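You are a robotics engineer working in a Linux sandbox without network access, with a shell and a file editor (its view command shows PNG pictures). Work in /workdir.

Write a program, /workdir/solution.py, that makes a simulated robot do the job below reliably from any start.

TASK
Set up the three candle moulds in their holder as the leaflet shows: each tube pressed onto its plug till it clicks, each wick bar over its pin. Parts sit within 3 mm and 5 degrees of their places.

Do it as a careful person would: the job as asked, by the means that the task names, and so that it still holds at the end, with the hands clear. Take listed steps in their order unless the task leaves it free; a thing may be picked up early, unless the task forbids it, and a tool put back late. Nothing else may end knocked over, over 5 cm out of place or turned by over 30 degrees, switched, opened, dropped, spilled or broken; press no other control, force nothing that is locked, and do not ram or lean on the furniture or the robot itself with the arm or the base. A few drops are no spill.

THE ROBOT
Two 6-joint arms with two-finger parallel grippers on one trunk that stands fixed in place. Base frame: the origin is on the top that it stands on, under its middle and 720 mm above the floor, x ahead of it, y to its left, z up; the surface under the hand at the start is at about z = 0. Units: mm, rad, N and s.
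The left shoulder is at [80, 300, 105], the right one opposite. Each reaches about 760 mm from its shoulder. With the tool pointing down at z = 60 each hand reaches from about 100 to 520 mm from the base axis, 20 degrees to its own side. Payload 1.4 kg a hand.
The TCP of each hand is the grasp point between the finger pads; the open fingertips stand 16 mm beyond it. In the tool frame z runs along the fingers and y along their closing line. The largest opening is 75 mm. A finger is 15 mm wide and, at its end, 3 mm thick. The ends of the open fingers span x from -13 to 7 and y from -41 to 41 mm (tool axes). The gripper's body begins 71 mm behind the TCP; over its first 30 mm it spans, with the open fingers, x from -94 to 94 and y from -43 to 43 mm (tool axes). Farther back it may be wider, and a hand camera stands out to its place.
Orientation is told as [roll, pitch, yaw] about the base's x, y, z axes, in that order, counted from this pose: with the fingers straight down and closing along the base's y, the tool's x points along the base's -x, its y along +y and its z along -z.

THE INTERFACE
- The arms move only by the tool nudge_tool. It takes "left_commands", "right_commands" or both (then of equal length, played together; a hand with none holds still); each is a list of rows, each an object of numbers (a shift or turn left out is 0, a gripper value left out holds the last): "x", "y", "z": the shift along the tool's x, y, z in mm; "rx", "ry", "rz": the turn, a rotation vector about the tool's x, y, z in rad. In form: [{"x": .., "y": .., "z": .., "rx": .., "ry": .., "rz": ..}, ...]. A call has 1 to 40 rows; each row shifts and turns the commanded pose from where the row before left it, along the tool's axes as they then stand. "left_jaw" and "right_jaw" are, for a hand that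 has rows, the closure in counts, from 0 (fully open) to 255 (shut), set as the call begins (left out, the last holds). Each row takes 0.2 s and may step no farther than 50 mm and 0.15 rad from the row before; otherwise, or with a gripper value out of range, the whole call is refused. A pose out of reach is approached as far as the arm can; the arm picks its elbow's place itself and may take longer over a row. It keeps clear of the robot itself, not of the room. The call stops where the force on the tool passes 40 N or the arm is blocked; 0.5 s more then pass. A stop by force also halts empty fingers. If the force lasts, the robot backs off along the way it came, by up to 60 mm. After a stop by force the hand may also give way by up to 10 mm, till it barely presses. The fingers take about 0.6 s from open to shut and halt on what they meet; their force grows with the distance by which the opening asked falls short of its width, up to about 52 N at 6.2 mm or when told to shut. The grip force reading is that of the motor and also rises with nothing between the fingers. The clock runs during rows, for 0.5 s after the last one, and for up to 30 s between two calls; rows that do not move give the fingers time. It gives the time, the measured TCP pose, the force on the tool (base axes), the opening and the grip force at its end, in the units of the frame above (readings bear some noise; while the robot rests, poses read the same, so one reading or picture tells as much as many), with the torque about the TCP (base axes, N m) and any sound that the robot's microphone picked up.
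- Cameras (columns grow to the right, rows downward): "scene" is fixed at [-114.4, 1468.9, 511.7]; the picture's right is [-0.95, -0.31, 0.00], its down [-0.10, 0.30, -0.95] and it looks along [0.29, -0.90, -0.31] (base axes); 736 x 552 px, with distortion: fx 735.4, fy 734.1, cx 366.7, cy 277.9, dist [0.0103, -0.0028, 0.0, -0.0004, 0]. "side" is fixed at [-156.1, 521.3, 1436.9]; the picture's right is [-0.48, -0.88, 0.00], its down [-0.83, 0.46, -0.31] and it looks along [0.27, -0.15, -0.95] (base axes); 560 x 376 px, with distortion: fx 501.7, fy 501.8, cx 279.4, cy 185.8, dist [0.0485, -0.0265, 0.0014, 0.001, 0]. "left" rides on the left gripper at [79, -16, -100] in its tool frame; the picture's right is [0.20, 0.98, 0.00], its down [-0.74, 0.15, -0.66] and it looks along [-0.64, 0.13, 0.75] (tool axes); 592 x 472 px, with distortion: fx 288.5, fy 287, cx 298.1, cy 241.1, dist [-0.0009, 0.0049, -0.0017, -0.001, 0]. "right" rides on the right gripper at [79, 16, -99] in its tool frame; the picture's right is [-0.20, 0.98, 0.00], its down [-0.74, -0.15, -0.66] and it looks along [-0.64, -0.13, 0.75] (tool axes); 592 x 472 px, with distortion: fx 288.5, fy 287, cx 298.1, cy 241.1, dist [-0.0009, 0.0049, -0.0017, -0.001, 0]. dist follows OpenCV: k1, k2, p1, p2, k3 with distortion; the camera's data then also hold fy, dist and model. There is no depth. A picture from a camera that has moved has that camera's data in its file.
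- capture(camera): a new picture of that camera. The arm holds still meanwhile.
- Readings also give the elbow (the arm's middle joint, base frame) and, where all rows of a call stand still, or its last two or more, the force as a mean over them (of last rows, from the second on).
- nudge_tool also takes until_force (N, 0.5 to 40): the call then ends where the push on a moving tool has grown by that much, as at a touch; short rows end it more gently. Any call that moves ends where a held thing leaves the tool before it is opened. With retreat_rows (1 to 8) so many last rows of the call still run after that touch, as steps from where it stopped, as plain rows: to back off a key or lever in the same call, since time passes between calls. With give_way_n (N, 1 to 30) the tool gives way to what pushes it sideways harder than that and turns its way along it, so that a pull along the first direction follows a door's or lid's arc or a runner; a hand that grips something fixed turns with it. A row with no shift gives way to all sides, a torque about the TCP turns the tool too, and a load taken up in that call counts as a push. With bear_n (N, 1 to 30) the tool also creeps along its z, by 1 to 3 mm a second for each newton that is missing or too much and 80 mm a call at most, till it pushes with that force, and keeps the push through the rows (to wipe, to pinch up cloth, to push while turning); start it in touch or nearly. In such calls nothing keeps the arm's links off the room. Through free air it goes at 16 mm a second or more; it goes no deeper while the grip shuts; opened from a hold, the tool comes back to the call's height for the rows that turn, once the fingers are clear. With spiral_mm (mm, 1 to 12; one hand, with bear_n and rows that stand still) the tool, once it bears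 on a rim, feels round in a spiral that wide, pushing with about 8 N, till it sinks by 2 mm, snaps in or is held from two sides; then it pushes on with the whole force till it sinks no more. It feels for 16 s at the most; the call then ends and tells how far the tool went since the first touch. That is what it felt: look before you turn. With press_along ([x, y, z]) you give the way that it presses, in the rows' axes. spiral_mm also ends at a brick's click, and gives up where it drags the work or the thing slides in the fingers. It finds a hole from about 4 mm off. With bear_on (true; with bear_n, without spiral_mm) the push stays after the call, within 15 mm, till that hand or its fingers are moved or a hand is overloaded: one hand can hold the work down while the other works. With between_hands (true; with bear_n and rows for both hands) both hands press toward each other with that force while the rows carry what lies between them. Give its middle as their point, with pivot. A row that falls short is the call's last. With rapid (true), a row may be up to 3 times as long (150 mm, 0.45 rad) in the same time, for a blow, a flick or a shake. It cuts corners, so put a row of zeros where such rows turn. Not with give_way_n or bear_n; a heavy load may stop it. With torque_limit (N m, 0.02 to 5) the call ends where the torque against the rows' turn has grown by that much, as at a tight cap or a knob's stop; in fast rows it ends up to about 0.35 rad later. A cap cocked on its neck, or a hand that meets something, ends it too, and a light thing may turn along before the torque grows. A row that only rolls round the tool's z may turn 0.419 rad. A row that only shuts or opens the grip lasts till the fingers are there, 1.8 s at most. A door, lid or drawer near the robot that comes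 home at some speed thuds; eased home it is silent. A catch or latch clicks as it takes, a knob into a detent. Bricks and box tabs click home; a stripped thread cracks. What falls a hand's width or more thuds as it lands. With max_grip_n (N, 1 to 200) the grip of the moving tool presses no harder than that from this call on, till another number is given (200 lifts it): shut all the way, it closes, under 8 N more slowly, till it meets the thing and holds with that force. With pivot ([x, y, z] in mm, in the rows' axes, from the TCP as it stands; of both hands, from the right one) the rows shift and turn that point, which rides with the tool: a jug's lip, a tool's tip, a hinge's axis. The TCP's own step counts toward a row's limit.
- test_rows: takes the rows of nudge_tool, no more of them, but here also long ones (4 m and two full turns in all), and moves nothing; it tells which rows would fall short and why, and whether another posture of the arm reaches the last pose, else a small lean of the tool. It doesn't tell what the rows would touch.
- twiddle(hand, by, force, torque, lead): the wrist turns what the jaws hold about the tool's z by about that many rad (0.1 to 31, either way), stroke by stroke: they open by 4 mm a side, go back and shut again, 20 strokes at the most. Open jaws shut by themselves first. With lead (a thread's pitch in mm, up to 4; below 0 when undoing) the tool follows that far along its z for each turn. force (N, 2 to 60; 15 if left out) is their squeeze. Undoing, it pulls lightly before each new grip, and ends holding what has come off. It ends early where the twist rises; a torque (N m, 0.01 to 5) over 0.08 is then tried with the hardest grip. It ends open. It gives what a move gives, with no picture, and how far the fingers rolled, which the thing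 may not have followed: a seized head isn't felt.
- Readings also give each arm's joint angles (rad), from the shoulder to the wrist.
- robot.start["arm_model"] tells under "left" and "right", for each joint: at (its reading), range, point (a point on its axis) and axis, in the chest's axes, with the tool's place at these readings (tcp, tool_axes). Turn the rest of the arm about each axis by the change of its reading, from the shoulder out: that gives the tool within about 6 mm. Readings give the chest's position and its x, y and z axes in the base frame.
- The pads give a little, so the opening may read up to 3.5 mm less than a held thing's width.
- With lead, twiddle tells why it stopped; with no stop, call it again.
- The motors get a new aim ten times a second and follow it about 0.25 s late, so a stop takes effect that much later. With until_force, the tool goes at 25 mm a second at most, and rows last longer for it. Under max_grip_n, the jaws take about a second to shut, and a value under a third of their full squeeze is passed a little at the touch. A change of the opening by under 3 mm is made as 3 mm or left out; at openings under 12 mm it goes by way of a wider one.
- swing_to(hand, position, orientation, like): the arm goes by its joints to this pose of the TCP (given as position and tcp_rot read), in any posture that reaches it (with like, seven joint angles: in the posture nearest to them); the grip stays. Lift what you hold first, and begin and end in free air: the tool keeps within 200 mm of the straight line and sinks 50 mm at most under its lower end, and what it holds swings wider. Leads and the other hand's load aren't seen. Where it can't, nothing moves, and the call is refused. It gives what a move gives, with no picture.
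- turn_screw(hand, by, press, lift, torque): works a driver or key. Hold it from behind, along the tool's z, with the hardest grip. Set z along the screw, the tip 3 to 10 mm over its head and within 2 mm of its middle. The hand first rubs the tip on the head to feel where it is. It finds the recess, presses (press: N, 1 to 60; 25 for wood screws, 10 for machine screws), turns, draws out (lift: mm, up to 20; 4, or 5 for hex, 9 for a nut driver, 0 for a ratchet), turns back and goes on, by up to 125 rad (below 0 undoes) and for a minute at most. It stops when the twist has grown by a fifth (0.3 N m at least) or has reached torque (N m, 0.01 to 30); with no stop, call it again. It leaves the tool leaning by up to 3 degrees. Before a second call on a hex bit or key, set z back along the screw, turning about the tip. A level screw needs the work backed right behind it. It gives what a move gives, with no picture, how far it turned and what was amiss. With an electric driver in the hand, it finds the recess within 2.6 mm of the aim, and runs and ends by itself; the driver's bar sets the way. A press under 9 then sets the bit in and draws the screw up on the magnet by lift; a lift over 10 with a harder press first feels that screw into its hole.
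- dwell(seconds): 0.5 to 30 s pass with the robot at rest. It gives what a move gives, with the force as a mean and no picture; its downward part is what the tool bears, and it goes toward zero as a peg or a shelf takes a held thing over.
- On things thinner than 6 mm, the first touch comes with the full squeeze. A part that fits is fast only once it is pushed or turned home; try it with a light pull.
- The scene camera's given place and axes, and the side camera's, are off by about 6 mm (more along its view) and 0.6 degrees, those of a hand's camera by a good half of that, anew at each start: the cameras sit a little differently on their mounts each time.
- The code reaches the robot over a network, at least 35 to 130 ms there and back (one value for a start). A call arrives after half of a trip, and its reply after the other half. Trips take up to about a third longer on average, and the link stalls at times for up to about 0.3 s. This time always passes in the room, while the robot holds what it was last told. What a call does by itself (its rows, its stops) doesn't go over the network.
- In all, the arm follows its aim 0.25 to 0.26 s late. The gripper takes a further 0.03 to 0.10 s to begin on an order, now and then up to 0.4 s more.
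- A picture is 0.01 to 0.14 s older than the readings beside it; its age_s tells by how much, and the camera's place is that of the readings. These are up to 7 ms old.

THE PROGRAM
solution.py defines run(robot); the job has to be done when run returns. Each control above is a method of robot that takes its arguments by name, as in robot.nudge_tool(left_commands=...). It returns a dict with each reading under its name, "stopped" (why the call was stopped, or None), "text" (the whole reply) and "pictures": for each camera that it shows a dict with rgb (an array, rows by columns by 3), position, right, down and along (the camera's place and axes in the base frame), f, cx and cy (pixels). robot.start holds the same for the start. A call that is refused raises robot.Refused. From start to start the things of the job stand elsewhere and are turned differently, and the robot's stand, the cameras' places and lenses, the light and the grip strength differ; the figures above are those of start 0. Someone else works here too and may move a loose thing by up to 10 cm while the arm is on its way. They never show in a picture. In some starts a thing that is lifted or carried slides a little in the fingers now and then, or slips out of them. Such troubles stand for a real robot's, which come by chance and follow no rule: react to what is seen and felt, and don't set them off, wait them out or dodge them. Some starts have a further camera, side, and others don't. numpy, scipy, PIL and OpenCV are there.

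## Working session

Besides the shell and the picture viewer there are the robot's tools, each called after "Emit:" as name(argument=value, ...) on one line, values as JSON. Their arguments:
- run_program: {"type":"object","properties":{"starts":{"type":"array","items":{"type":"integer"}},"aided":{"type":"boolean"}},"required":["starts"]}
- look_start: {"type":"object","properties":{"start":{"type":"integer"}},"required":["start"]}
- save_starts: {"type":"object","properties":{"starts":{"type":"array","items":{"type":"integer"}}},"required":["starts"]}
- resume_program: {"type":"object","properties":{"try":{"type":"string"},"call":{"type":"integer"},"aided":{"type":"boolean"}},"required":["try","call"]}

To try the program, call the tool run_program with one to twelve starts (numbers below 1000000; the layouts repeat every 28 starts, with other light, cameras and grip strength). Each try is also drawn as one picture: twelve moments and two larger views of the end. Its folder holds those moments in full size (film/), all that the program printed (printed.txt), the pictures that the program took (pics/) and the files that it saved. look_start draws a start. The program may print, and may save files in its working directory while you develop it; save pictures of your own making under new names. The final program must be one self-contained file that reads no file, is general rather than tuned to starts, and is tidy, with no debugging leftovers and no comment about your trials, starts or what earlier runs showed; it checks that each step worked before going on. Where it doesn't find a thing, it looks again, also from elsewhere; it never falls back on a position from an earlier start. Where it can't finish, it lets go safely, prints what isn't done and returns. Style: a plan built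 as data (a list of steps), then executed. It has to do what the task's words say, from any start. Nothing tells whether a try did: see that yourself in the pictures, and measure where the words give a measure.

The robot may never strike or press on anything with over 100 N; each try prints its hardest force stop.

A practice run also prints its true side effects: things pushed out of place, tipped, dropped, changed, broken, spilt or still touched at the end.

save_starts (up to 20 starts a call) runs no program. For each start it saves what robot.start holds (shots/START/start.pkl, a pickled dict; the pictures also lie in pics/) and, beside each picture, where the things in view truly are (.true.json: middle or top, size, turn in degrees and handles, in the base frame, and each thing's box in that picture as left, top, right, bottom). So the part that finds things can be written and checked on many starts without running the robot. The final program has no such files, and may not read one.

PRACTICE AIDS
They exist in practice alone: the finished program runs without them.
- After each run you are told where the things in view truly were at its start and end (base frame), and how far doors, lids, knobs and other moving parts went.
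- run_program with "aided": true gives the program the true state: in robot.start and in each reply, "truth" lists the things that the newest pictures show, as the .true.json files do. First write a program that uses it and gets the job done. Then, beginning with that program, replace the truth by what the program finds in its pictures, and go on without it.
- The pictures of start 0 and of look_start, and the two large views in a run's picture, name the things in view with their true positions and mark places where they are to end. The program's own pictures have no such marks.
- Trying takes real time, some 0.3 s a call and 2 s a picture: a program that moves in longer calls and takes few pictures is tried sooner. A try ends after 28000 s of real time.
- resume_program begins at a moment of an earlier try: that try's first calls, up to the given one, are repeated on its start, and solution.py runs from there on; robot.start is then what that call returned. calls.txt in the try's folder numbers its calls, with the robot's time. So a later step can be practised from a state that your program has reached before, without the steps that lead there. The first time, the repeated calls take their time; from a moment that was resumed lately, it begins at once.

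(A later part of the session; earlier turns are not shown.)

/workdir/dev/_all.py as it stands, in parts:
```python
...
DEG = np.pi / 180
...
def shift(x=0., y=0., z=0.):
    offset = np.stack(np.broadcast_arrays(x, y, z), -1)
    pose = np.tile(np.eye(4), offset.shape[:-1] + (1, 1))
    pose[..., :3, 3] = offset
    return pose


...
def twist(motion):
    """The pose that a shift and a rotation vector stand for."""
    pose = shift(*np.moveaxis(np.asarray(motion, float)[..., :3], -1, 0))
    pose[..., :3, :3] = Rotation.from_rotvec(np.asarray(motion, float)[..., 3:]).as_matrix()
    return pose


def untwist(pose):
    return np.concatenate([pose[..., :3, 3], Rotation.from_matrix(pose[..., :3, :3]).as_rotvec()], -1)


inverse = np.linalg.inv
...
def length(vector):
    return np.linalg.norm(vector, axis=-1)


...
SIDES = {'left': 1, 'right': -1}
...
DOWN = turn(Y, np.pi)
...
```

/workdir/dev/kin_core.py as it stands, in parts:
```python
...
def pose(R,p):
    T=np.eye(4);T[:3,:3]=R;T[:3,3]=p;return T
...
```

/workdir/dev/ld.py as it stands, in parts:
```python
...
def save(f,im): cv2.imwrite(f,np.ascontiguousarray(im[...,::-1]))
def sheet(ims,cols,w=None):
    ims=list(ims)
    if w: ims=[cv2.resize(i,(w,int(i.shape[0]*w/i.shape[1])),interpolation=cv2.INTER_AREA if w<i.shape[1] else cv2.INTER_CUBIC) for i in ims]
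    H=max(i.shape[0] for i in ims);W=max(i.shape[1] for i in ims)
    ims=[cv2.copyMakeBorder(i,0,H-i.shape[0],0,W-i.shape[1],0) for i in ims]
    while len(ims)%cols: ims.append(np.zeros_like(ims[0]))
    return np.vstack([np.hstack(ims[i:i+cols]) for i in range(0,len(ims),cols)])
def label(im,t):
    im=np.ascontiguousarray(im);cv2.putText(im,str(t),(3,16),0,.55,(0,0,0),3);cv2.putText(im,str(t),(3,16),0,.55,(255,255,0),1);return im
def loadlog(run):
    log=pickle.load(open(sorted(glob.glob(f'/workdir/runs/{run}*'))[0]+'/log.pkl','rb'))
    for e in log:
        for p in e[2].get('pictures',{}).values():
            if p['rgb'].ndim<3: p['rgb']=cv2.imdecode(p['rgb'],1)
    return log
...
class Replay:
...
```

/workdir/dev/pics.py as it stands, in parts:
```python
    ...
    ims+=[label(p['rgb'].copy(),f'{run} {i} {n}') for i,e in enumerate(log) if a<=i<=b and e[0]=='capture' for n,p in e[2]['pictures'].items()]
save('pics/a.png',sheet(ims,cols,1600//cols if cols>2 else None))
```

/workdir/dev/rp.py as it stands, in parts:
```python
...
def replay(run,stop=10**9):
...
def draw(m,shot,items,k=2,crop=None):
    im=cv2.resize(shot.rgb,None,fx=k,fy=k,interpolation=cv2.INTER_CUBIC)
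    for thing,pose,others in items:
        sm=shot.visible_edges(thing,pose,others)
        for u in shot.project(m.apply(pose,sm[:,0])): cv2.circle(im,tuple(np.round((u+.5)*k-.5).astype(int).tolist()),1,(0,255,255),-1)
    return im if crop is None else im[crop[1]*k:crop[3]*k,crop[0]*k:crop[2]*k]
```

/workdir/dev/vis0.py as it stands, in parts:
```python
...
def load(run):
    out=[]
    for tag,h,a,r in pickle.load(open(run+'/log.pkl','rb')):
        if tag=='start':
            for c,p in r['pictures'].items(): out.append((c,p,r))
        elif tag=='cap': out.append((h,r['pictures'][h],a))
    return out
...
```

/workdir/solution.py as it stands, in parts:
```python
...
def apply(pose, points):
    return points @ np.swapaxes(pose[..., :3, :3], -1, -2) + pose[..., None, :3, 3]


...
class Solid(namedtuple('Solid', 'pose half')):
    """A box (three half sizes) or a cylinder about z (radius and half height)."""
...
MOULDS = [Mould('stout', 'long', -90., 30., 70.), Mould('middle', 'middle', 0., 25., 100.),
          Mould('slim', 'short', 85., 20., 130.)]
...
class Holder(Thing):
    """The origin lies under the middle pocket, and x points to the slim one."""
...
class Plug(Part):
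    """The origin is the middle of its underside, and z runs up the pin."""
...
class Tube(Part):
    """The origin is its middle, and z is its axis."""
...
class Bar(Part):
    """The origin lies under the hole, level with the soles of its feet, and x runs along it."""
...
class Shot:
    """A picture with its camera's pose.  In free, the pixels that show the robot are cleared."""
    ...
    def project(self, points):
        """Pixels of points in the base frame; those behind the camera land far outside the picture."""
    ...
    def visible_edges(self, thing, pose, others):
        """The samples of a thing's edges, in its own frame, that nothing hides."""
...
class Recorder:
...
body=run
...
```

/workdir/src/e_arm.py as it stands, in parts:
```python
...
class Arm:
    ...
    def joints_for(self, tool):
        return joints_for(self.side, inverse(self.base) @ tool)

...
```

```bash
cd /workdir && cat > dev/t.py <<'E'
from ld import *
def pose_of(r,n):
    p=shift(*r[f'{n}_position']);p[:3,:3]=Rotation.from_euler('xyz',r[f'{n}_tcp_rot']).as_matrix();return p@DOWN
for run,calls in (('016_start10',[154,155,156,198,199]),('016_start3',[211,284,285,314,315,356,357,445,446,447]),('015_start0',[177,233,295,296,297])):
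    log=loadlog(run);cmd={n:pose_of(log[0][2],n) for n in SIDES}
    for i,(nm,k,r) in enumerate(log):
        if nm!='nudge_tool': continue
        n='left' if 'left_commands' in k else 'right'
        for row in k[n+'_commands']: cmd[n]=cmd[n]@twist([row[a] for a in ('x','y','z','rx','ry','rz')])
        m=pose_of(r,n)
        if i in calls:
            d=untwist(inverse(m)@cmd[n]);q=(joints_for(SIDES[n],cmd[n])-joints_for(SIDES[n],m))/DEG
            print(run,i,'dist %.0f ang %.1f'%(length(d[:3]),length(d[3:])/DEG),'q',q.round(1),np.array(r[n+'_ft_force']),np.array(r[n+'_torque']),r['stopped'] and 'STOP',r.get('heard',''))
        if r['stopped'] or 'out of reach' in r['text']: cmd[n]=m
print(loadlog('016_start3')[229][2]['text'][-700:]);print(loadlog('016_start3')[229][2]['stopped'])
print(loadlog('016_start7')[384][2]['text'][-500:])
E
python3 dev/t.py; grep -n "press\|move" runs/016_start{4,6,7,36}/printed.txt | grep "tube\|snap" | cut -c1-190
```

```text
016_start10 154 dist 121 ang 23.5 q [-0.1  6.1  4.9 11.7  5.3  0.3] [ 0.  -0.7 20. ] [-0.06  0.07  0.04] None 
016_start10 155 dist 141 ang 27.8 q [-0.1  7.2  5.7 14.1  6.3  0.2] [-0.5 -1.4 21.2] [ 0.47 -0.17 -0.02] None snap
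016_start10 156 dist 175 ang 35.1 q [ 0.   9.2  6.8 18.1  7.9  0.2] [1.2 1.1 3.6] [-0.25 -0.07  0.01] STOP 
016_start10 198 dist 122 ang 24.0 q [-0.1  6.1  4.6 12.4  5.1  0.7] [-2.8 -1.1 20.9] [ 0.1  -0.4  -0.05] None 
016_start10 199 dist 158 ang 31.6 q [-0.   7.9  5.9 16.8  6.6  0.8] [0.1 0.  2.6] [-0.12  0.02 -0.02] STOP 
016_start3 211 dist 0 ang 0.1 q [-0.1  0.1 -0.1  0.1 -0.1 -0. ] [-0.8  0.7 -0.7] [-0.02  0.02 -0.03] None 
016_start3 284 dist 125 ang 26.0 q [ 0.1  6.1  6.6 13.3 -1.6  0.6] [-0.1  1.  21.4] [-0.03 -0.41 -0.03] None 
016_start3 285 dist 1 ang 0.6 q [ 0.1 -0.4  0.6 -0.8  0.2  0.1] [4.1 3.1 0.4] [-0.05  0.11  0.02] None 
016_start3 314 dist 96 ang 17.4 q [ 0.2  3.9  4.5  9.  -0.3  0.4] [-0.4  0.2 11.5] [-0.08 -0.06 -0.02] None 
016_start3 315 dist 131 ang 24.7 q [ 0.2  5.5  5.7 13.5 -0.3  0.2] [-1.9  0.1  1.7] [ 0.06 -0.06 -0.04] STOP 
016_start3 356 dist 86 ang 16.6 q [0.1 4.3 3.2 8.9 0.7 0.3] [-2.5 -0.7 11.3] [ 0.   -0.25 -0.08] None 
016_start3 357 dist 119 ang 23.4 q [ 0.1  5.8  4.6 13.   1.4  0.1] [-0.7 -0.6  0.5] [ 0.06 -0.04  0.01] STOP 
016_start3 445 dist 108 ang 21.6 q [ 0.1  5.9  3.7 12.   1.1  0.4] [ 1.6  2.  17. ] [-0.11 -0.01  0.  ] None snap
016_start3 446 dist 140 ang 28.3 q [-0.   7.1  5.3 15.7  2.   0. ] [0.7 0.4 1.7] [ 0.08  0.   -0.01] STOP 
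015_start0 177 dist 97 ang 21.7 q [0.1 7.6 6.3 7.7 1.5 0.1] [-0.1  0.1 31.7] [-0.03 -0.1  -0.01] None 
015_start0 233 dist 121 ang 29.0 q [-0.1  6.7  7.3 15.  -0.5  0.1] [-1.3 -0.3 31.9] [-0.04 -0.39 -0.03] None 
015_start0 295 dist 101 ang 24.0 q [ 0.4  4.8  6.1 12.8  3.3  0.4] [ 0.2  0.4 26.6] [-0.04 -0.04 -0.01] None 
015_start0 296 dist 116 ang 27.6 q [ 0.3  5.5  7.  14.8  3.7  0.3] [-0.3  2.2 30.9] [-0.06 -0.05 -0.07] None 
015_start0 297 dist 130 ang 31.3 q [ 0.4  6.1  8.  16.8  4.3  0.4] [ 0.7  0.1 33.9] [-0.1  -0.01 -0.04] None 
opening: 0.0
left_gripper_force: 30.5
left_joint angles: [1.096, 0.531, 0.0, 1.197, 0.707, 1.682, -0.068]
left_elbow: [130.0, 163.1, 333.1]
right_position: [242.4, -366.0, 241.7]
right_tcp_rot: [0.005, -0.478, -0.356]
right_ft_force: [0.3, 0.9, -0.2]
right_torque: [-0.01, -0.04, 0.01]
right_opening: 75.1
right_gripper_force: 0.0
right_joint angles: [-0.351, -0.442, 0.0, 1.703, 1.4, 1.569, 0.005]
right_elbow: [-27.0, -267.8, 343.9]
left joints allow a turn about the tool's z of: [1.92, -2.094]
chest position: [-0.1, -0.1, 105.0]
chest axes: [[1.0, 0.0, 0.0], [0.0, 1.0, 0.0], [0.0, 0.0, 1.0]]
stopped in row 5 (left hand): the held thing left the tool; the commanded pose is now the measured one
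stopped in row 5 (left hand): the held thing left the tool; the commanded pose is now the measured one
short by 3.0 mm and 0.0 rad)
right_position: [241.7, -368.3, 250.1]
right_tcp_rot: [-0.035, -0.461, -0.335]
right_ft_force: [0.1, 0.1, 0.4]
right_torque: [-0.03, -0.01, -0.05]
right_opening: 69.0
right_gripper_force: 0.0
right_joint angles: [-0.328, -0.408, 0.0, 1.642, 1.447, 1.609, 0.005]
right_elbow: [-20.0, -273.0, 346.8]
left joints allow a turn about the tool's z of: [0.0, 0.0]
chest position: [0.1, -0.0, 105.0]
chest axes: [[1.0, 0.0, 0.0], [0.0, 1.0, 0.0], [0.0, 0.0, 1.0]]
stops so far: 1
runs/016_start4/printed.txt:80:181 move stout tube right w 56.0 hold [-3.24  0.   17.35] 54 from [185.12 -90.22  28.  ] to [160.  40.  35.] False (29, 17)
runs/016_start4/printed.txt:87:202 move stout tube left w 56.0 hold [-0.97  0.   18.88] 14 from [158.81  43.58  35.  ] to [309.32 123.89  62.  ] True (12, 12)
runs/016_start4/printed.txt:101:227    press 20 [-2.22  0.11 -1.71  0.02  0.43 -0.19] [ 1.1  0.5 18.9] snap
runs/016_start4/printed.txt:102:228    press 24 [-3.13  0.53 -2.89  0.04  0.5  -0.21] [ 0.5 -0.6 21.5] snap
runs/016_start4/printed.txt:107:234 move middle tube left w 46.0 hold [3.06 0.   2.57] -50 from [294.58  -4.15  23.  ] to [400. 520.  50.] False (25, 11)
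runs/016_start4/printed.txt:114:257 move middle tube left w 46.0 hold [-2.    0.   33.46] 30 from [400.91 520.11  50.  ] to [372.8  187.69  77.  ] True (14, 14)
runs/016_start4/printed.txt:130:285    press 28 [-7.95  2.66 -9.86  0.73  2.18 -0.17] [-1.3 -1.4 21.3] snap
runs/016_start4/printed.txt:131:286    press 32 [ -8.63   3.04 -10.42   0.85   2.31  -0.28] [ 0.2 -1.2 24.7] snap
runs/016_start4/printed.txt:136:293 move slim tube right w 36.0 hold [10.39  0.    6.  ] -60 from [398.81 118.61  18.  ] to [ 260. -140.   65.] False (53, 38)
runs/016_start4/printed.txt:139:304 Trouble in the step "press the slim tube onto its plug": the slim tube is not seen where it should be
runs/016_start4/printed.txt:148:326 move slim tube right w 36.0 hold [10.39  0.    6.  ] -60 from [395.76 120.37  18.  ] to [ 260. -140.   65.] False (53, 38)
runs/016_start4/printed.txt:151:337 Trouble in the step "press the slim tube onto its plug": the slim tube is not seen where it should be
runs/016_start4/printed.txt:155:344 move slim tube right w 36.0 hold [10.39  0.    6.  ] -60 from [398.15 118.52  18.  ] to [ 260. -140.   65.] False (53, 38)
runs/016_start4/printed.txt:162:366 move slim tube left w 36.0 hold [-2.46  0.   38.15] 38 from [ 261.77 -141.43   65.  ] to [432.75 247.94  92.  ] True (15, 15)
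runs/016_start4/printed.txt:176:390    press 20 [-5.53 -1.03 -6.45  0.08  1.54 -0.58] [ 0.7 -0.1 17.6] snap
runs/016_start4/printed.txt:177:391    press 24 [ -7.63  -0.74 -10.32   0.18   2.16  -0.53] [ 2.3  0.8 21.2] snap
runs/016_start6/printed.txt:2:57 move middle tube left w 46.0 hold [ 3.06  0.   22.57] -50 from [ 187.93 -269.33   23.  ] to [320. 340.  50.] False (16, 16)
runs/016_start6/printed.txt:54:162 move stout tube right w 56.0 hold [2.68 0.   7.97] -42 from [ 222.86 -655.97   28.  ] to [ 220. -620.   35.] False (24, 11)
runs/016_start6/printed.txt:61:183 move stout tube right w 56.0 hold [-0.97  0.   18.88] 14 from [ 219.15 -623.2    35.  ] to [ 281.25 -344.88   62.  ] True (12, 12)
runs/016_start6/printed.txt:75:207    press 20 [-2.87 -0.6  -0.85  0.06  0.47  0.4 ] [ 0.4  0.3 19.1] snap
runs/016_start6/printed.txt:76:208    press 24 [-4.28 -0.59 -2.76  0.1   0.88  0.37] [ 1.1  0.5 22.1] snap
runs/016_start6/printed.txt:81:216 move middle tube left w 46.0 hold [3.06 0.   2.57] -50 from [320.73 336.6   50.  ] to [380.  20.  50.] False (24, 10)
runs/016_start6/printed.txt:88:236 move middle tube right w 46.0 hold [-2.    0.   23.46] 30 from [375.64  23.54  50.  ] to [ 281.16 -254.88   77.  ] True (14, 14)
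runs/016_start6/printed.txt:102:260    press 20 [-5.57 -1.5  -4.35  0.35  1.21  0.04] [ 0.   0.7 17.7] snap
runs/016_start6/printed.txt:103:261    press 24 [-7.12 -1.81 -6.59  0.14  1.85  0.11] [-0.4 -0.1 18.9] snap
runs/016_start6/printed.txt:108:268 move slim tube right w 36.0 hold [3.06 0.   7.57] -50 from [ 418.5  -296.39   18.  ] to [380.  20.  65.] False (29, 13)
runs/016_start6/printed.txt:110:274 Trouble in the step "press the slim tube onto its plug": the slim tube is not seen where it should be
runs/016_start6/printed.txt:124:304 move slim tube right w 36.0 hold [3.06 0.   7.57] -50 from [ 413.3  -298.82   18.  ] to [380.  20.  65.] False (29, 13)
runs/016_start6/printed.txt:127:312 Trouble in the step "press the slim tube onto its plug": the slim tube is not seen where it should be
runs/016_start6/printed.txt:142:346 Trouble in the step "press the slim tube onto its plug": not found: slim tube
runs/016_start6/printed.txt:145:350 move slim tube right w 36.0 hold [ 3.06  0.   17.57] -50 from [ 415.06 -294.33   18.  ] to [380.  20.  65.] False (29, 13)
runs/016_start6/printed.txt:152:373 move slim tube right w 36.0 hold [-2.46  0.   38.15] 38 from [382.07  19.78  65.  ] to [ 281.07 -169.88   92.  ] True (16, 16)
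runs/016_start6/printed.txt:166:398    press 20 [-7.03 -5.25 -7.28 -0.52  1.89 -0.07] [-1.2  1.7 18.7] snap
runs/016_start6/printed.txt:167:399    press 24 [-7.89 -5.56 -8.21 -0.67  2.14  0.01] [-0.7  0.2 21.9] snap
runs/016_start7/printed.txt:47:137 move stout tube right w 56.0 hold [2.68 0.   7.97] -42 from [226.86   6.75  28.  ] to [ 260. -120.   35.] False (28, 16)
runs/016_start7/printed.txt:54:160 move stout tube left w 56.0 hold [-0.97  0.   18.88] 14 from [ 258.53 -123.91   35.  ] to [203.33  89.89  62.  ] True (12, 12)
runs/016_start7/printed.txt:69:189    press 24 [-3.49  1.42 -2.58  0.38  0.64  0.09] [-0.8 -0.6 22.4] snap
runs/016_start7/printed.txt:70:190    press 28 [-4.04  2.95 -5.09  0.97  1.15  0.07] [-0.8  0.6 23.6] snap
runs/016_start7/printed.txt:75:197 move middle tube right w 46.0 hold [-3.24  0.    2.35] 54 from [ 73.18 -97.52  23.  ] to [140. -80.  50.] False (25, 11)
runs/016_start7/printed.txt:77:203 Trouble in the step "press the middle tube onto its plug": the middle tube is not seen where it should be
runs/016_start7/printed.txt:79:206 move middle tube right w 46.0 hold [-2.88  0.   32.78] 46 from [ -21.37 -120.64   23.  ] to [267.07 153.43  77.  ] True (26, 26)
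runs/016_start7/printed.txt:103:232 Trouble in the step "press the middle tube onto its plug": the right arm was stopped: stopped in row 4 (right hand): the arm was blocked; the commanded po
runs/016_start7/printed.txt:107:247 move middle tube left w 46.0 hold [-2.    0.   33.46] 30 from [ 235.34 -111.57   50.  ] to [267.07 153.43  77.  ] True (14, 14)
runs/016_start7/printed.txt:121:273    press 20 [-5.16  2.35 -5.47  0.57  1.68 -0.3 ] [-1.2  0.3 16.8] snap
runs/016_start7/printed.txt:122:274    press 24 [-7.25  3.54 -7.48  0.71  1.99 -0.36] [-1.9 -2.1 21.3] snap
runs/016_start7/printed.txt:127:281 move slim tube left w 36.0 hold [-11.59   0.    48.11] 75 from [126.91 207.49  18.  ] to [460. 320.  65.] False (44, 29)
runs/016_start7/printed.txt:134:303 move slim tube left w 36.0 hold [-2.46  0.   38.15] 38 from [464.67 318.41  65.  ] to [327.26 213.44  92.  ] True (15, 15)
runs/016_start7/printed.txt:149:327    press 24 [-7.75  2.17 -8.94  0.55  2.37 -0.29] [ 0.9 -0.6 20.7] snap
runs/016_start7/printed.txt:150:328    press 28 [-8.86  1.6  -9.91  0.64  2.52 -0.46] [-0.7 -0.8 22. ] snap
runs/016_start36/printed.txt:58:181 move stout tube right w 56.0 hold [ 3.06  0.   17.57] -50 from [ 228.54 -145.55   28.  ] to [ 240. -200.   35.] False (23, 12)
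runs/016_start36/printed.txt:65:198 move stout tube right w 56.0 hold [-0.97  0.   18.88] 14 from [ 242.39 -203.64   35.  ] to [207.27 -32.25  62.  ] True (12, 12)
runs/016_start36/printed.txt:78:219    press 16 [-2.54 -1.3  -1.19 -0.3   0.47  0.19] [-1.  -1.2 14.3] snap
runs/016_start36/printed.txt:79:220    press 20 [-2.87 -1.39 -1.5  -0.27  0.57  0.1 ] [ 1.6  0.7 20.4] snap
runs/016_start36/printed.txt:84:226 move middle tube right w 46.0 hold [2.68 0.   2.97] -42 from [ -68.9  -116.23   23.  ] to [180. 160.  50.] False (26, 12)
runs/016_start36/printed.txt:91:249 move middle tube right w 46.0 hold [-2.    0.   33.46] 30 from [181.75 160.39  50.  ] to [297.27 -31.88  77.  ] True (14, 14)
runs/016_start36/printed.txt:107:273    press 28 [ -7.41  -2.59 -11.6   -1.87   2.62   0.46] [-0.7 -0.9 21.6] snap
runs/016_start36/printed.txt:108:274    press 32 [ -7.9   -2.85 -12.15  -1.94   2.77   0.4 ] [-1.1  0.6 25.6] snap
runs/016_start36/printed.txt:113:281 move slim tube left w 36.0 hold [3.06 0.   7.57] -50 from [115.14 -84.27  18.  ] to [280. 160.  65.] False (29, 13)
runs/016_start36/printed.txt:120:304 move slim tube right w 36.0 hold [-2.46  0.   38.15] 38 from [283.12 161.86  65.  ] to [382.27 -31.53  92.  ] True (16, 16)
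runs/016_start36/printed.txt:135:327    press 24 [ -7.71  -0.75 -12.01  -1.38   2.49   0.31] [-0.8  0.  18.1] snap
runs/016_start36/printed.txt:136:328    press 28 [ -8.43  -1.32 -13.61  -1.71   2.66   0.26] [ 1.2  2.  23.5] snap
```

```bash
cd /workdir && sed -n 136,162p runs/016_start4/printed.txt | cut -c1-170; sed -n 108,152p runs/016_start6/printed.txt | cut -c1-170 | uniq; cat > dev/sf.py <<'E'
"""sf.py COLS RUN:call,call ...  draws the final fits (best_fit results) of these pictures"""
from ld import *
from rp import replay,draw
import rp
cols=int(sys.argv[1]);ims=[]
for spec in sys.argv[2:]:
    run,r=spec.split(':');calls=[int(x) for x in r.split(',')]
    m,sv,fits=replay(run,max(calls)+1)
    for c in calls:
        fs=[f for f in fits if f[0]==c]
        if not fs: print('no fit at',c);continue
        best={}
        for f in fs:
            key=(f[2].name,type(f[2]).__name__)
            if key not in best or f[6].support*f[6].count>best[key][6].support*best[key][6].count: best[key]=f
        im=draw(m,fs[0][1],[(f[2],f[6].pose,f[4][1] if len(f[4])>1 else ()) for f in best.values()],2)
        ims.append(label(im,f'{run} {c} '+' '.join(f'{f[2].name} {f[6].support:.2f}' for f in best.values())))
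save('pics/a.png',sheet(ims,cols,1700//cols))
E
for r in 016_start4 016_start6 016_start36; do grep capture runs/$r/calls.txt | awk '{printf "%s ",$1}' | tail -c 200; echo; done; head -3 runs/016_start4/calls.txt
```

```text
293 move slim tube right w 36.0 hold [10.39  0.    6.  ] -60 from [398.81 118.61  18.  ] to [ 260. -140.   65.] False (53, 38)
    see slim tube 0.54 96 [-3.09  0.64  1.36 -0.01  0.02  0.06]
    see slim tube 0.49 87 [ 0.21 -0.83  1.45  0.07 -0.07 -0.38]
304 Trouble in the step "press the slim tube onto its plug": the slim tube is not seen where it should be
   missing ['slim tube']
   missing ['slim tube']
   missing ['slim tube']
   missing ['slim tube']
   missing ['slim tube']
   missing ['slim tube']
   missing ['slim tube']
    inspect slim tube [('slim tube', 0.67)] [-2.05 -0.45]
326 move slim tube right w 36.0 hold [10.39  0.    6.  ] -60 from [395.76 120.37  18.  ] to [ 260. -140.   65.] False (53, 38)
    see slim tube 0.58 103 [-0.51  0.48  0.97 -0.2   0.19 -2.27]
    see slim tube 0.5 88 [-0.94  0.15 -0.02 -0.06  0.06  0.45]
337 Trouble in the step "press the slim tube onto its plug": the slim tube is not seen where it should be
   missing ['slim tube']
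   missing ['slim tube']
    inspect slim tube [('slim tube', 0.75)] [-0.14 -3.85]
344 move slim tube right w 36.0 hold [10.39  0.    6.  ] -60 from [398.15 118.52  18.  ] to [ 260. -140.   65.] False (53, 38)
    see slim tube 0.57 100 [-3.55  2.39  0.6  -0.19  0.19 -0.  ]
    see slim tube 0.5 89 [-0.35  0.05  0.52 -0.14  0.13 -0.  ]
    opening 35.1 grip 58.4
    held slim tube 0.99 153 [-0.74  0.1   2.98  0.73 -0.9   1.5 ]
    held slim tube 0.9 139 [-0.05 -0.02  0.1  -0.02  0.05 -0.04]
    inspect slim tube [('slim tube', 0.99)] [ 1.   -1.37]
366 move slim tube left w 36.0 hold [-2.46  0.   38.15] 38 from [ 261.77 -141.43   65.  ] to [432.75 247.94  92.  ] True (15, 15)
268 move slim tube right w 36.0 hold [3.06 0.   7.57] -50 from [ 418.5  -296.39   18.  ] to [380.  20.  65.] False (29, 13)
    see slim tube 0.41 73 [-2.3   1.68 -1.38 -0.43  0.26 -0.08]
274 Trouble in the step "press the slim tube onto its plug": the slim tube is not seen where it should be
   missing ['slim tube']
    inspect slim tube [('slim tube', 0.74)] [-15.87 -20.76]
304 move slim tube right w 36.0 hold [3.06 0.   7.57] -50 from [ 413.3  -298.82   18.  ] to [380.  20.  65.] False (29, 13)
    see slim tube 0.73 129 [ 0.88  0.68 -0.73 -0.47  0.29 -0.5 ]
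    see slim tube 0.43 74 [-1.44  0.13  0.69 -0.1   0.06  0.51]
312 Trouble in the step "press the slim tube onto its plug": the slim tube is not seen where it should be
   missing ['slim tube']
346 Trouble in the step "press the slim tube onto its plug": not found: slim tube
   missing ['slim tube']
    inspect slim tube [('slim tube', 0.89)] [-2.27  1.13]
350 move slim tube right w 36.0 hold [ 3.06  0.   17.57] -50 from [ 415.06 -294.33   18.  ] to [380.  20.  65.] False (29, 13)
    see slim tube 0.68 120 [ 0.3  -0.12 -0.95 -0.34  0.21  0.1 ]
    see slim tube 0.6 105 [-0.45 -1.45  0.17 -0.06  0.03 -0.15]
    opening 34.7 grip 57.1
    held slim tube 0.67 97 [-0.71  0.2   0.84 -0.19  0.06 -0.2 ]
    held slim tube 0.82 118 [-0.38 -0.07  0.29  0.65 -0.08 -0.17]
    inspect slim tube [('slim tube', 0.87)] [ 3.49 -1.17]
373 move slim tube right w 36.0 hold [-2.46  0.   38.15] 38 from [382.07  19.78  65.  ] to [ 281.07 -169.88   92.  ] True (16, 16)
306 308 312 315 317 319 322 325 328 333 336 339 341 343 346 349 353 355 365 368 371 378 380 382 394 397 399 402 405 411 413 415 423 426 429 431 435 437 439 445 447 450 452 457 459 461 469 472 474 476 
316 318 320 322 324 326 329 333 335 339 341 343 345 347 349 352 355 359 361 372 375 377 384 386 388 402 405 408 411 416 419 421 429 432 435 437 442 444 446 454 456 459 464 468 470 472 480 482 484 486 
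202 206 208 210 223 225 228 231 235 238 248 251 253 257 259 261 277 280 283 286 290 292 303 306 309 313 315 317 331 334 337 339 343 345 347 355 359 362 365 369 371 373 375 377 385 387 389 391 395 398 
1 0.1 s capture
2 2.4 s nudge_tool
3 4.6 s nudge_tool
```

```bash
cd /workdir && cat > dev/sf.py <<'E'
"""sf.py COLS RUN:a-b ...  draws the best fits in the pictures of these calls"""
from ld import *
from rp import replay,draw
cols=int(sys.argv[1]);ims=[]
for spec in sys.argv[2:]:
    run,r=spec.split(':');calls=[c for x in r.split(',') for c in range(int(x.split('-')[0]),int(x.split('-')[-1])+1)]
    m,sv,fits=replay(run,max(calls)+1)
    for c in calls:
        fs=[f for f in fits if f[0]==c]
        if not fs: continue
        best={}
        for f in fs:
            key=(f[2].name,type(f[2]).__name__)
            if key not in best or f[6].support*f[6].count>best[key][6].support*best[key][6].count: best[key]=f
        im=draw(m,fs[0][1],[(f[2],f[6].pose,f[4][1] if len(f[4])>1 else ()) for f in best.values()],2)
        im=cv2.resize(im,(1700//cols,int(im.shape[0]*1700/cols/im.shape[1])),interpolation=cv2.INTER_AREA)
        ims.append(label(im,f'{run} {c} '+' '.join(f'{f[2].name} {f[6].support:.2f}' for f in best.values())))
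save('pics/a.png',sheet(ims,cols))
E
export OMP_NUM_THREADS=1; time python3 dev/sf.py 2 016_start4:296-301 016_start6:269-272,308-310
```

```text
real	2m37.053s
user	2m36.197s
sys	0m1.689s
```

View /workdir/pics/a.png

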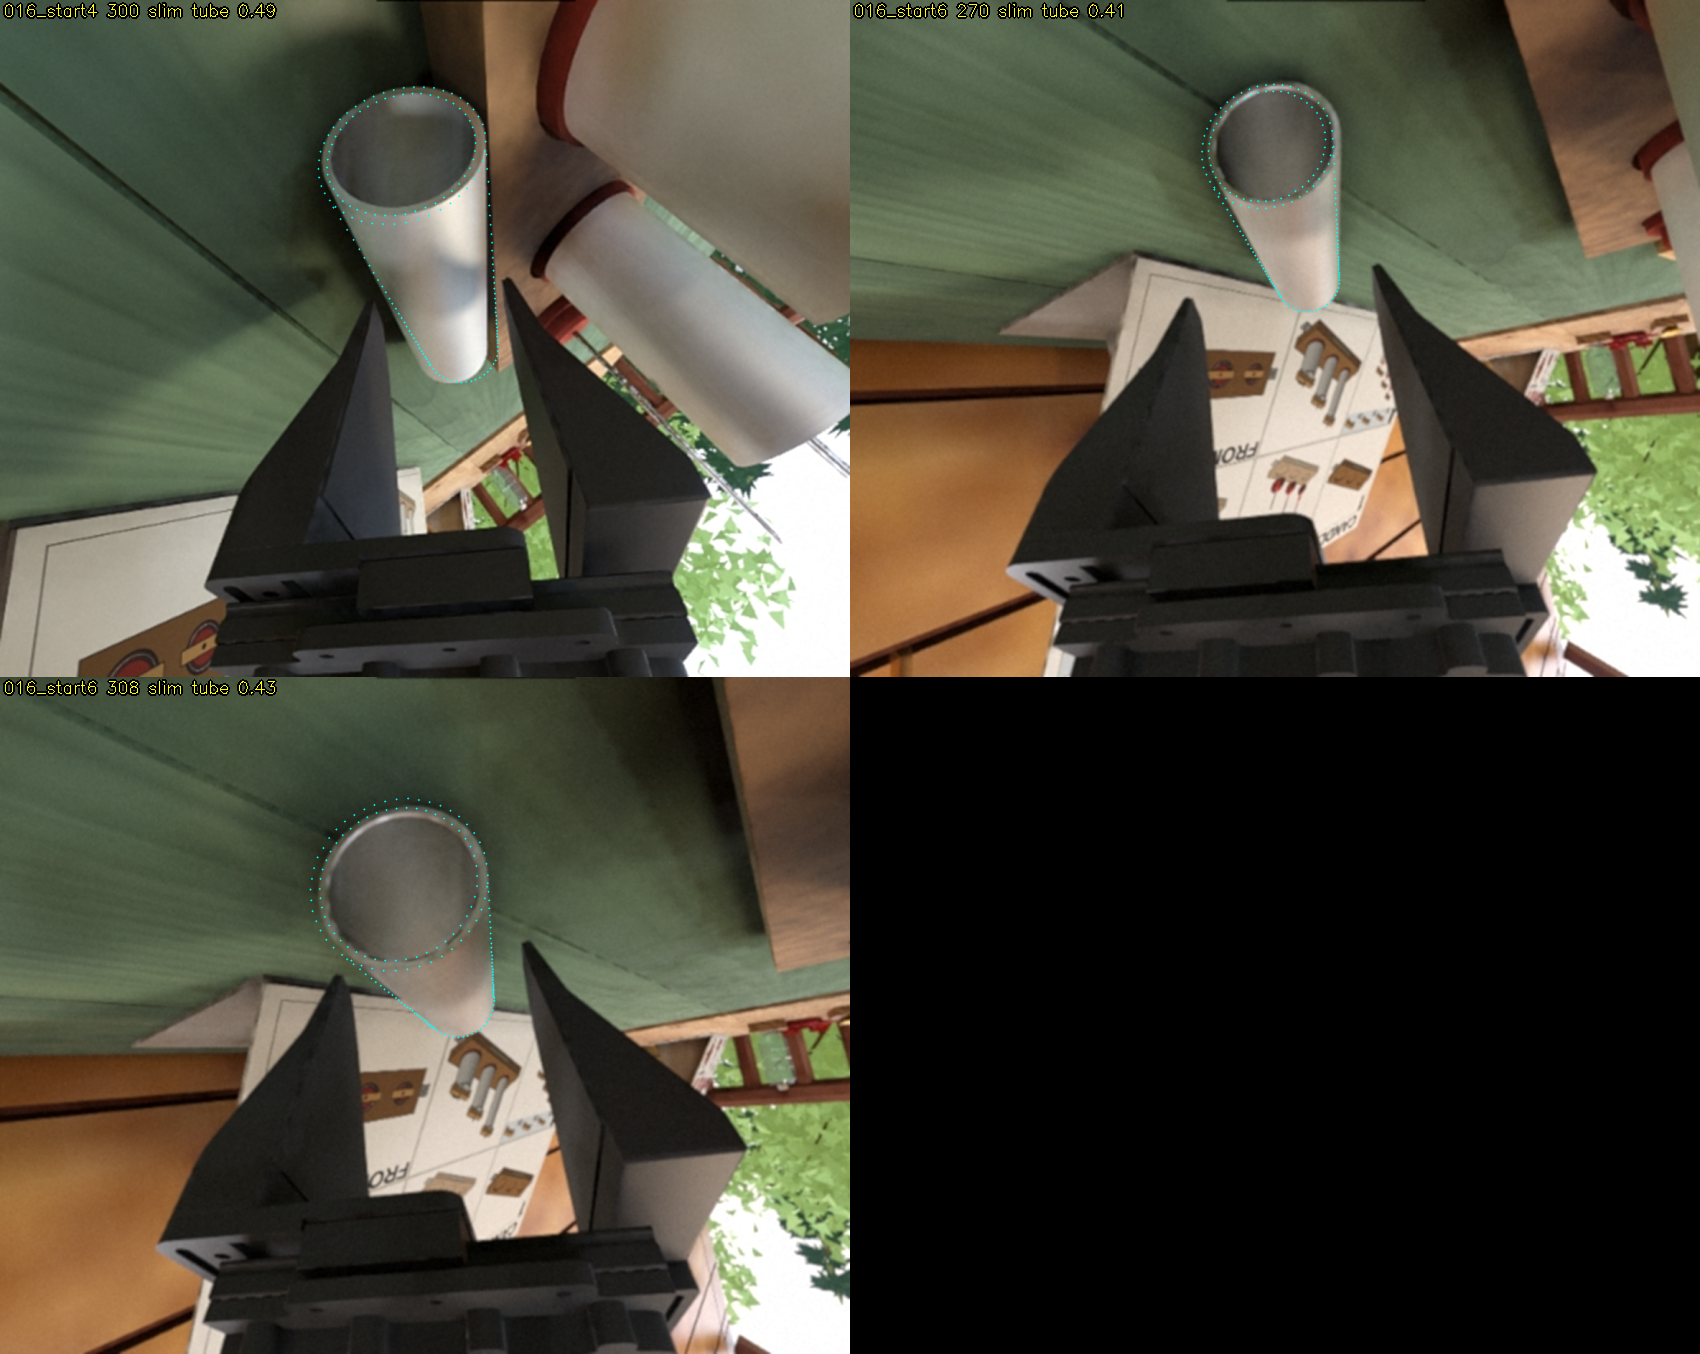

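```bash
cd /workdir && cat > dev/cases.py <<'E'
"""cases.py RUN...  replays runs and stores every see/see_held case in cases/RUN.pkl"""
import sys,glob,pickle,types,io,contextlib,numpy as np,cv2,os
from ld import Replay,End
from multiprocessing import Pool
def one(run):
    d=sorted(glob.glob(f'/workdir/runs/{run}*'))[0];m=types.ModuleType('old');exec(open(d+'/solution.py').read(),m.__dict__)
    r=Replay(run);rec=m.Recorder(r);out=[];bf=m.Shot.best_fit
    def best_fit(s,thing,pose,spread,others,frame,*a,**k):
        f=bf(s,thing,pose,spread,others,frame,*a,**k)
        out.append(dict(run=run,call=r.i,png=cv2.imencode('.png',s.rgb)[1],shot={k:getattr(s,k) for k in ('pose','focal','centre','distortion','tool','opening')},free=cv2.imencode('.png',s.free)[1],side=s.arm.side,
            name=thing.name,stack=type(thing).__name__=='Stack',held=s.arm.held is thing,pose=pose.copy(),spread=np.array(spread),others=[tuple(o) for o in others],frame=frame,old=tuple(f[:3])))
        return f
    m.Shot.best_fit=best_fit
    with contextlib.redirect_stdout(io.StringIO()):
        try: m.body(rec)
        except End: pass
    pickle.dump(out,open(f'/workdir/cases/{run}.pkl','wb'));return run,len(out),r.i,len(r.log)
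if __name__=='__main__':
    os.makedirs('/workdir/cases',exist_ok=True)
    with Pool(2) as p:
        for x in p.imap(one,sys.argv[1:]): print(x,flush=True)
E
cat >> dev/ld.py <<'E'
_h=Holder();_pl=[Plug(m,_h) for m in MOULDS];_tb=[Tube(p) for p in _pl];_br=[Bar(p,t) for p,t in zip(_pl,_tb)]
THINGS={(t.name,False):t for t in _pl+_tb+_br};THINGS.update({(t.base.name,True):t.base for t in _pl+_tb+_br})
def load_cases(*runs): return [c for r in runs or ('*',) for f in sorted(glob.glob(f'/workdir/cases/{r}.pkl')) for c in pickle.load(open(f,'rb'))]
def case_shot(c):
    k=c['shot'];s=Shot(dict(rgb=cv2.imdecode(c['png'],1),f=k['focal'][0],fy=k['focal'][1],cx=k['centre'][0],cy=k['centre'][1],dist=k['distortion']),k['pose'])
    s.free=cv2.imdecode(c['free'],0);s.tool=k['tool'];s.opening=k['opening'];s.arm=True
    return s,THINGS[c['name'],c['stack']],[Solid(*o) for o in c['others']]
def case_pic(c,pose,text='',w=560,k=2):
    s,t,o=case_shot(c);im=cv2.resize(s.rgb,None,fx=k,fy=k,interpolation=cv2.INTER_CUBIC);px=s.project(apply(pose,s.visible_edges(t,pose,o)[:,0]))
    for u in px: cv2.circle(im,tuple(np.round((u+.5)*k-.5).astype(int).tolist()),1,(0,255,255),-1)
    if len(px):
        mid=(px.min(0)+px.max(0))/2;r=int(max(np.ptp(px,axis=0).max()/2+25,70)*k);im=cv2.getRectSubPix(im,(2*r,2*r),tuple((mid*k).tolist()))
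    return label(cv2.resize(im,(w,w),interpolation=cv2.INTER_AREA if im.shape[0]>w else cv2.INTER_CUBIC),f"{c['run'][4:]} {c['call']} {c['name']} {text}")
E
export OMP_NUM_THREADS=1; time python3 dev/cases.py 016_start36 016_start3. 016_start4 016_start6 016_start7 016_start10 2>&1 | tail -8
```

```text
Traceback (most recent call last):
  File "/workdir/dev/cases.py", line 21, in <module>
    for x in p.imap(one,sys.argv[1:]): print(x,flush=True)
             ~~~~~~^^^^^^^^^^^^^^^^^^
IndexError: list index out of range
real	1m36.731s
user	3m10.838s
sys	0m0.789s
```

```bash
cd /workdir && export OMP_NUM_THREADS=1; ls cases; time python3 dev/cases.py 016_start3 016_start6 016_start7 016_start10 2>&1 | tail -8; cat > dev/t.py <<'E'
from ld import *
cs=[c for c in load_cases('016_start36') if c['call']>=366]
ims=[]
for c in cs[:12]:
    ims.append(case_pic(c,c['old'][0],'%.2f'%c['old'][1],420))
save('pics/a.png',sheet(ims,4))
E
python3 dev/t.py
```

```text
016_start36.pkl
('016_start3', 97, 568, 569)
('016_start6', 97, 487, 488)
('016_start7', 95, 415, 416)
('016_start10', 81, 448, 449)
real	4m8.490s
user	7m25.650s
sys	0m2.216s
```

View /workdir/pics/a.png

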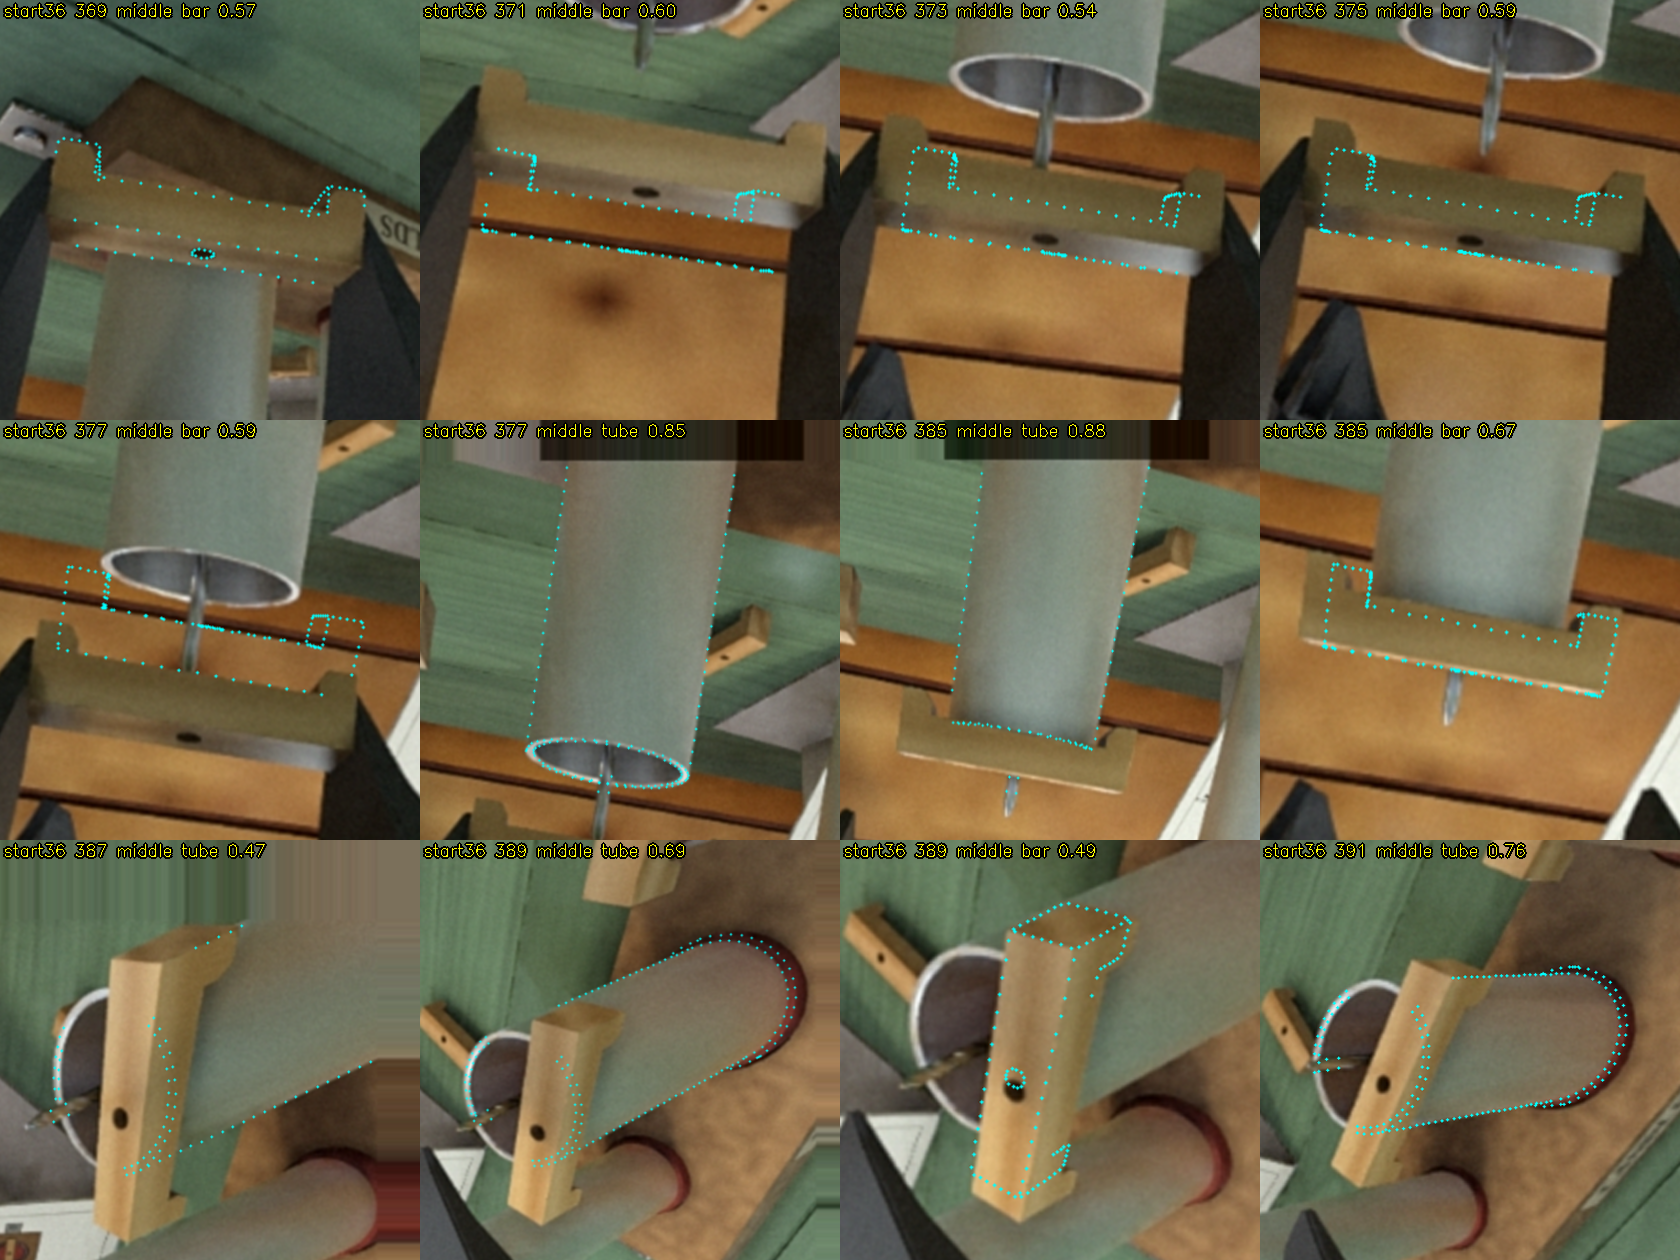

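```bash
cd /workdir && cat > dev/t.py <<'E'
from ld import *
cs=[c for c in load_cases('016_start6','016_start7') if 'bar' in c['name']]
sel=[c for c in cs if c['held']][1::9][:2]+[c for c in cs if not c['held']][1::7][:4]
ims=[case_pic(c,c['old'][0],'%.2f'%c['old'][1],600,5) for c in sel]
save('pics/a.png',sheet(ims,3))
E
python3 dev/t.py
```

```text
(no output)
```

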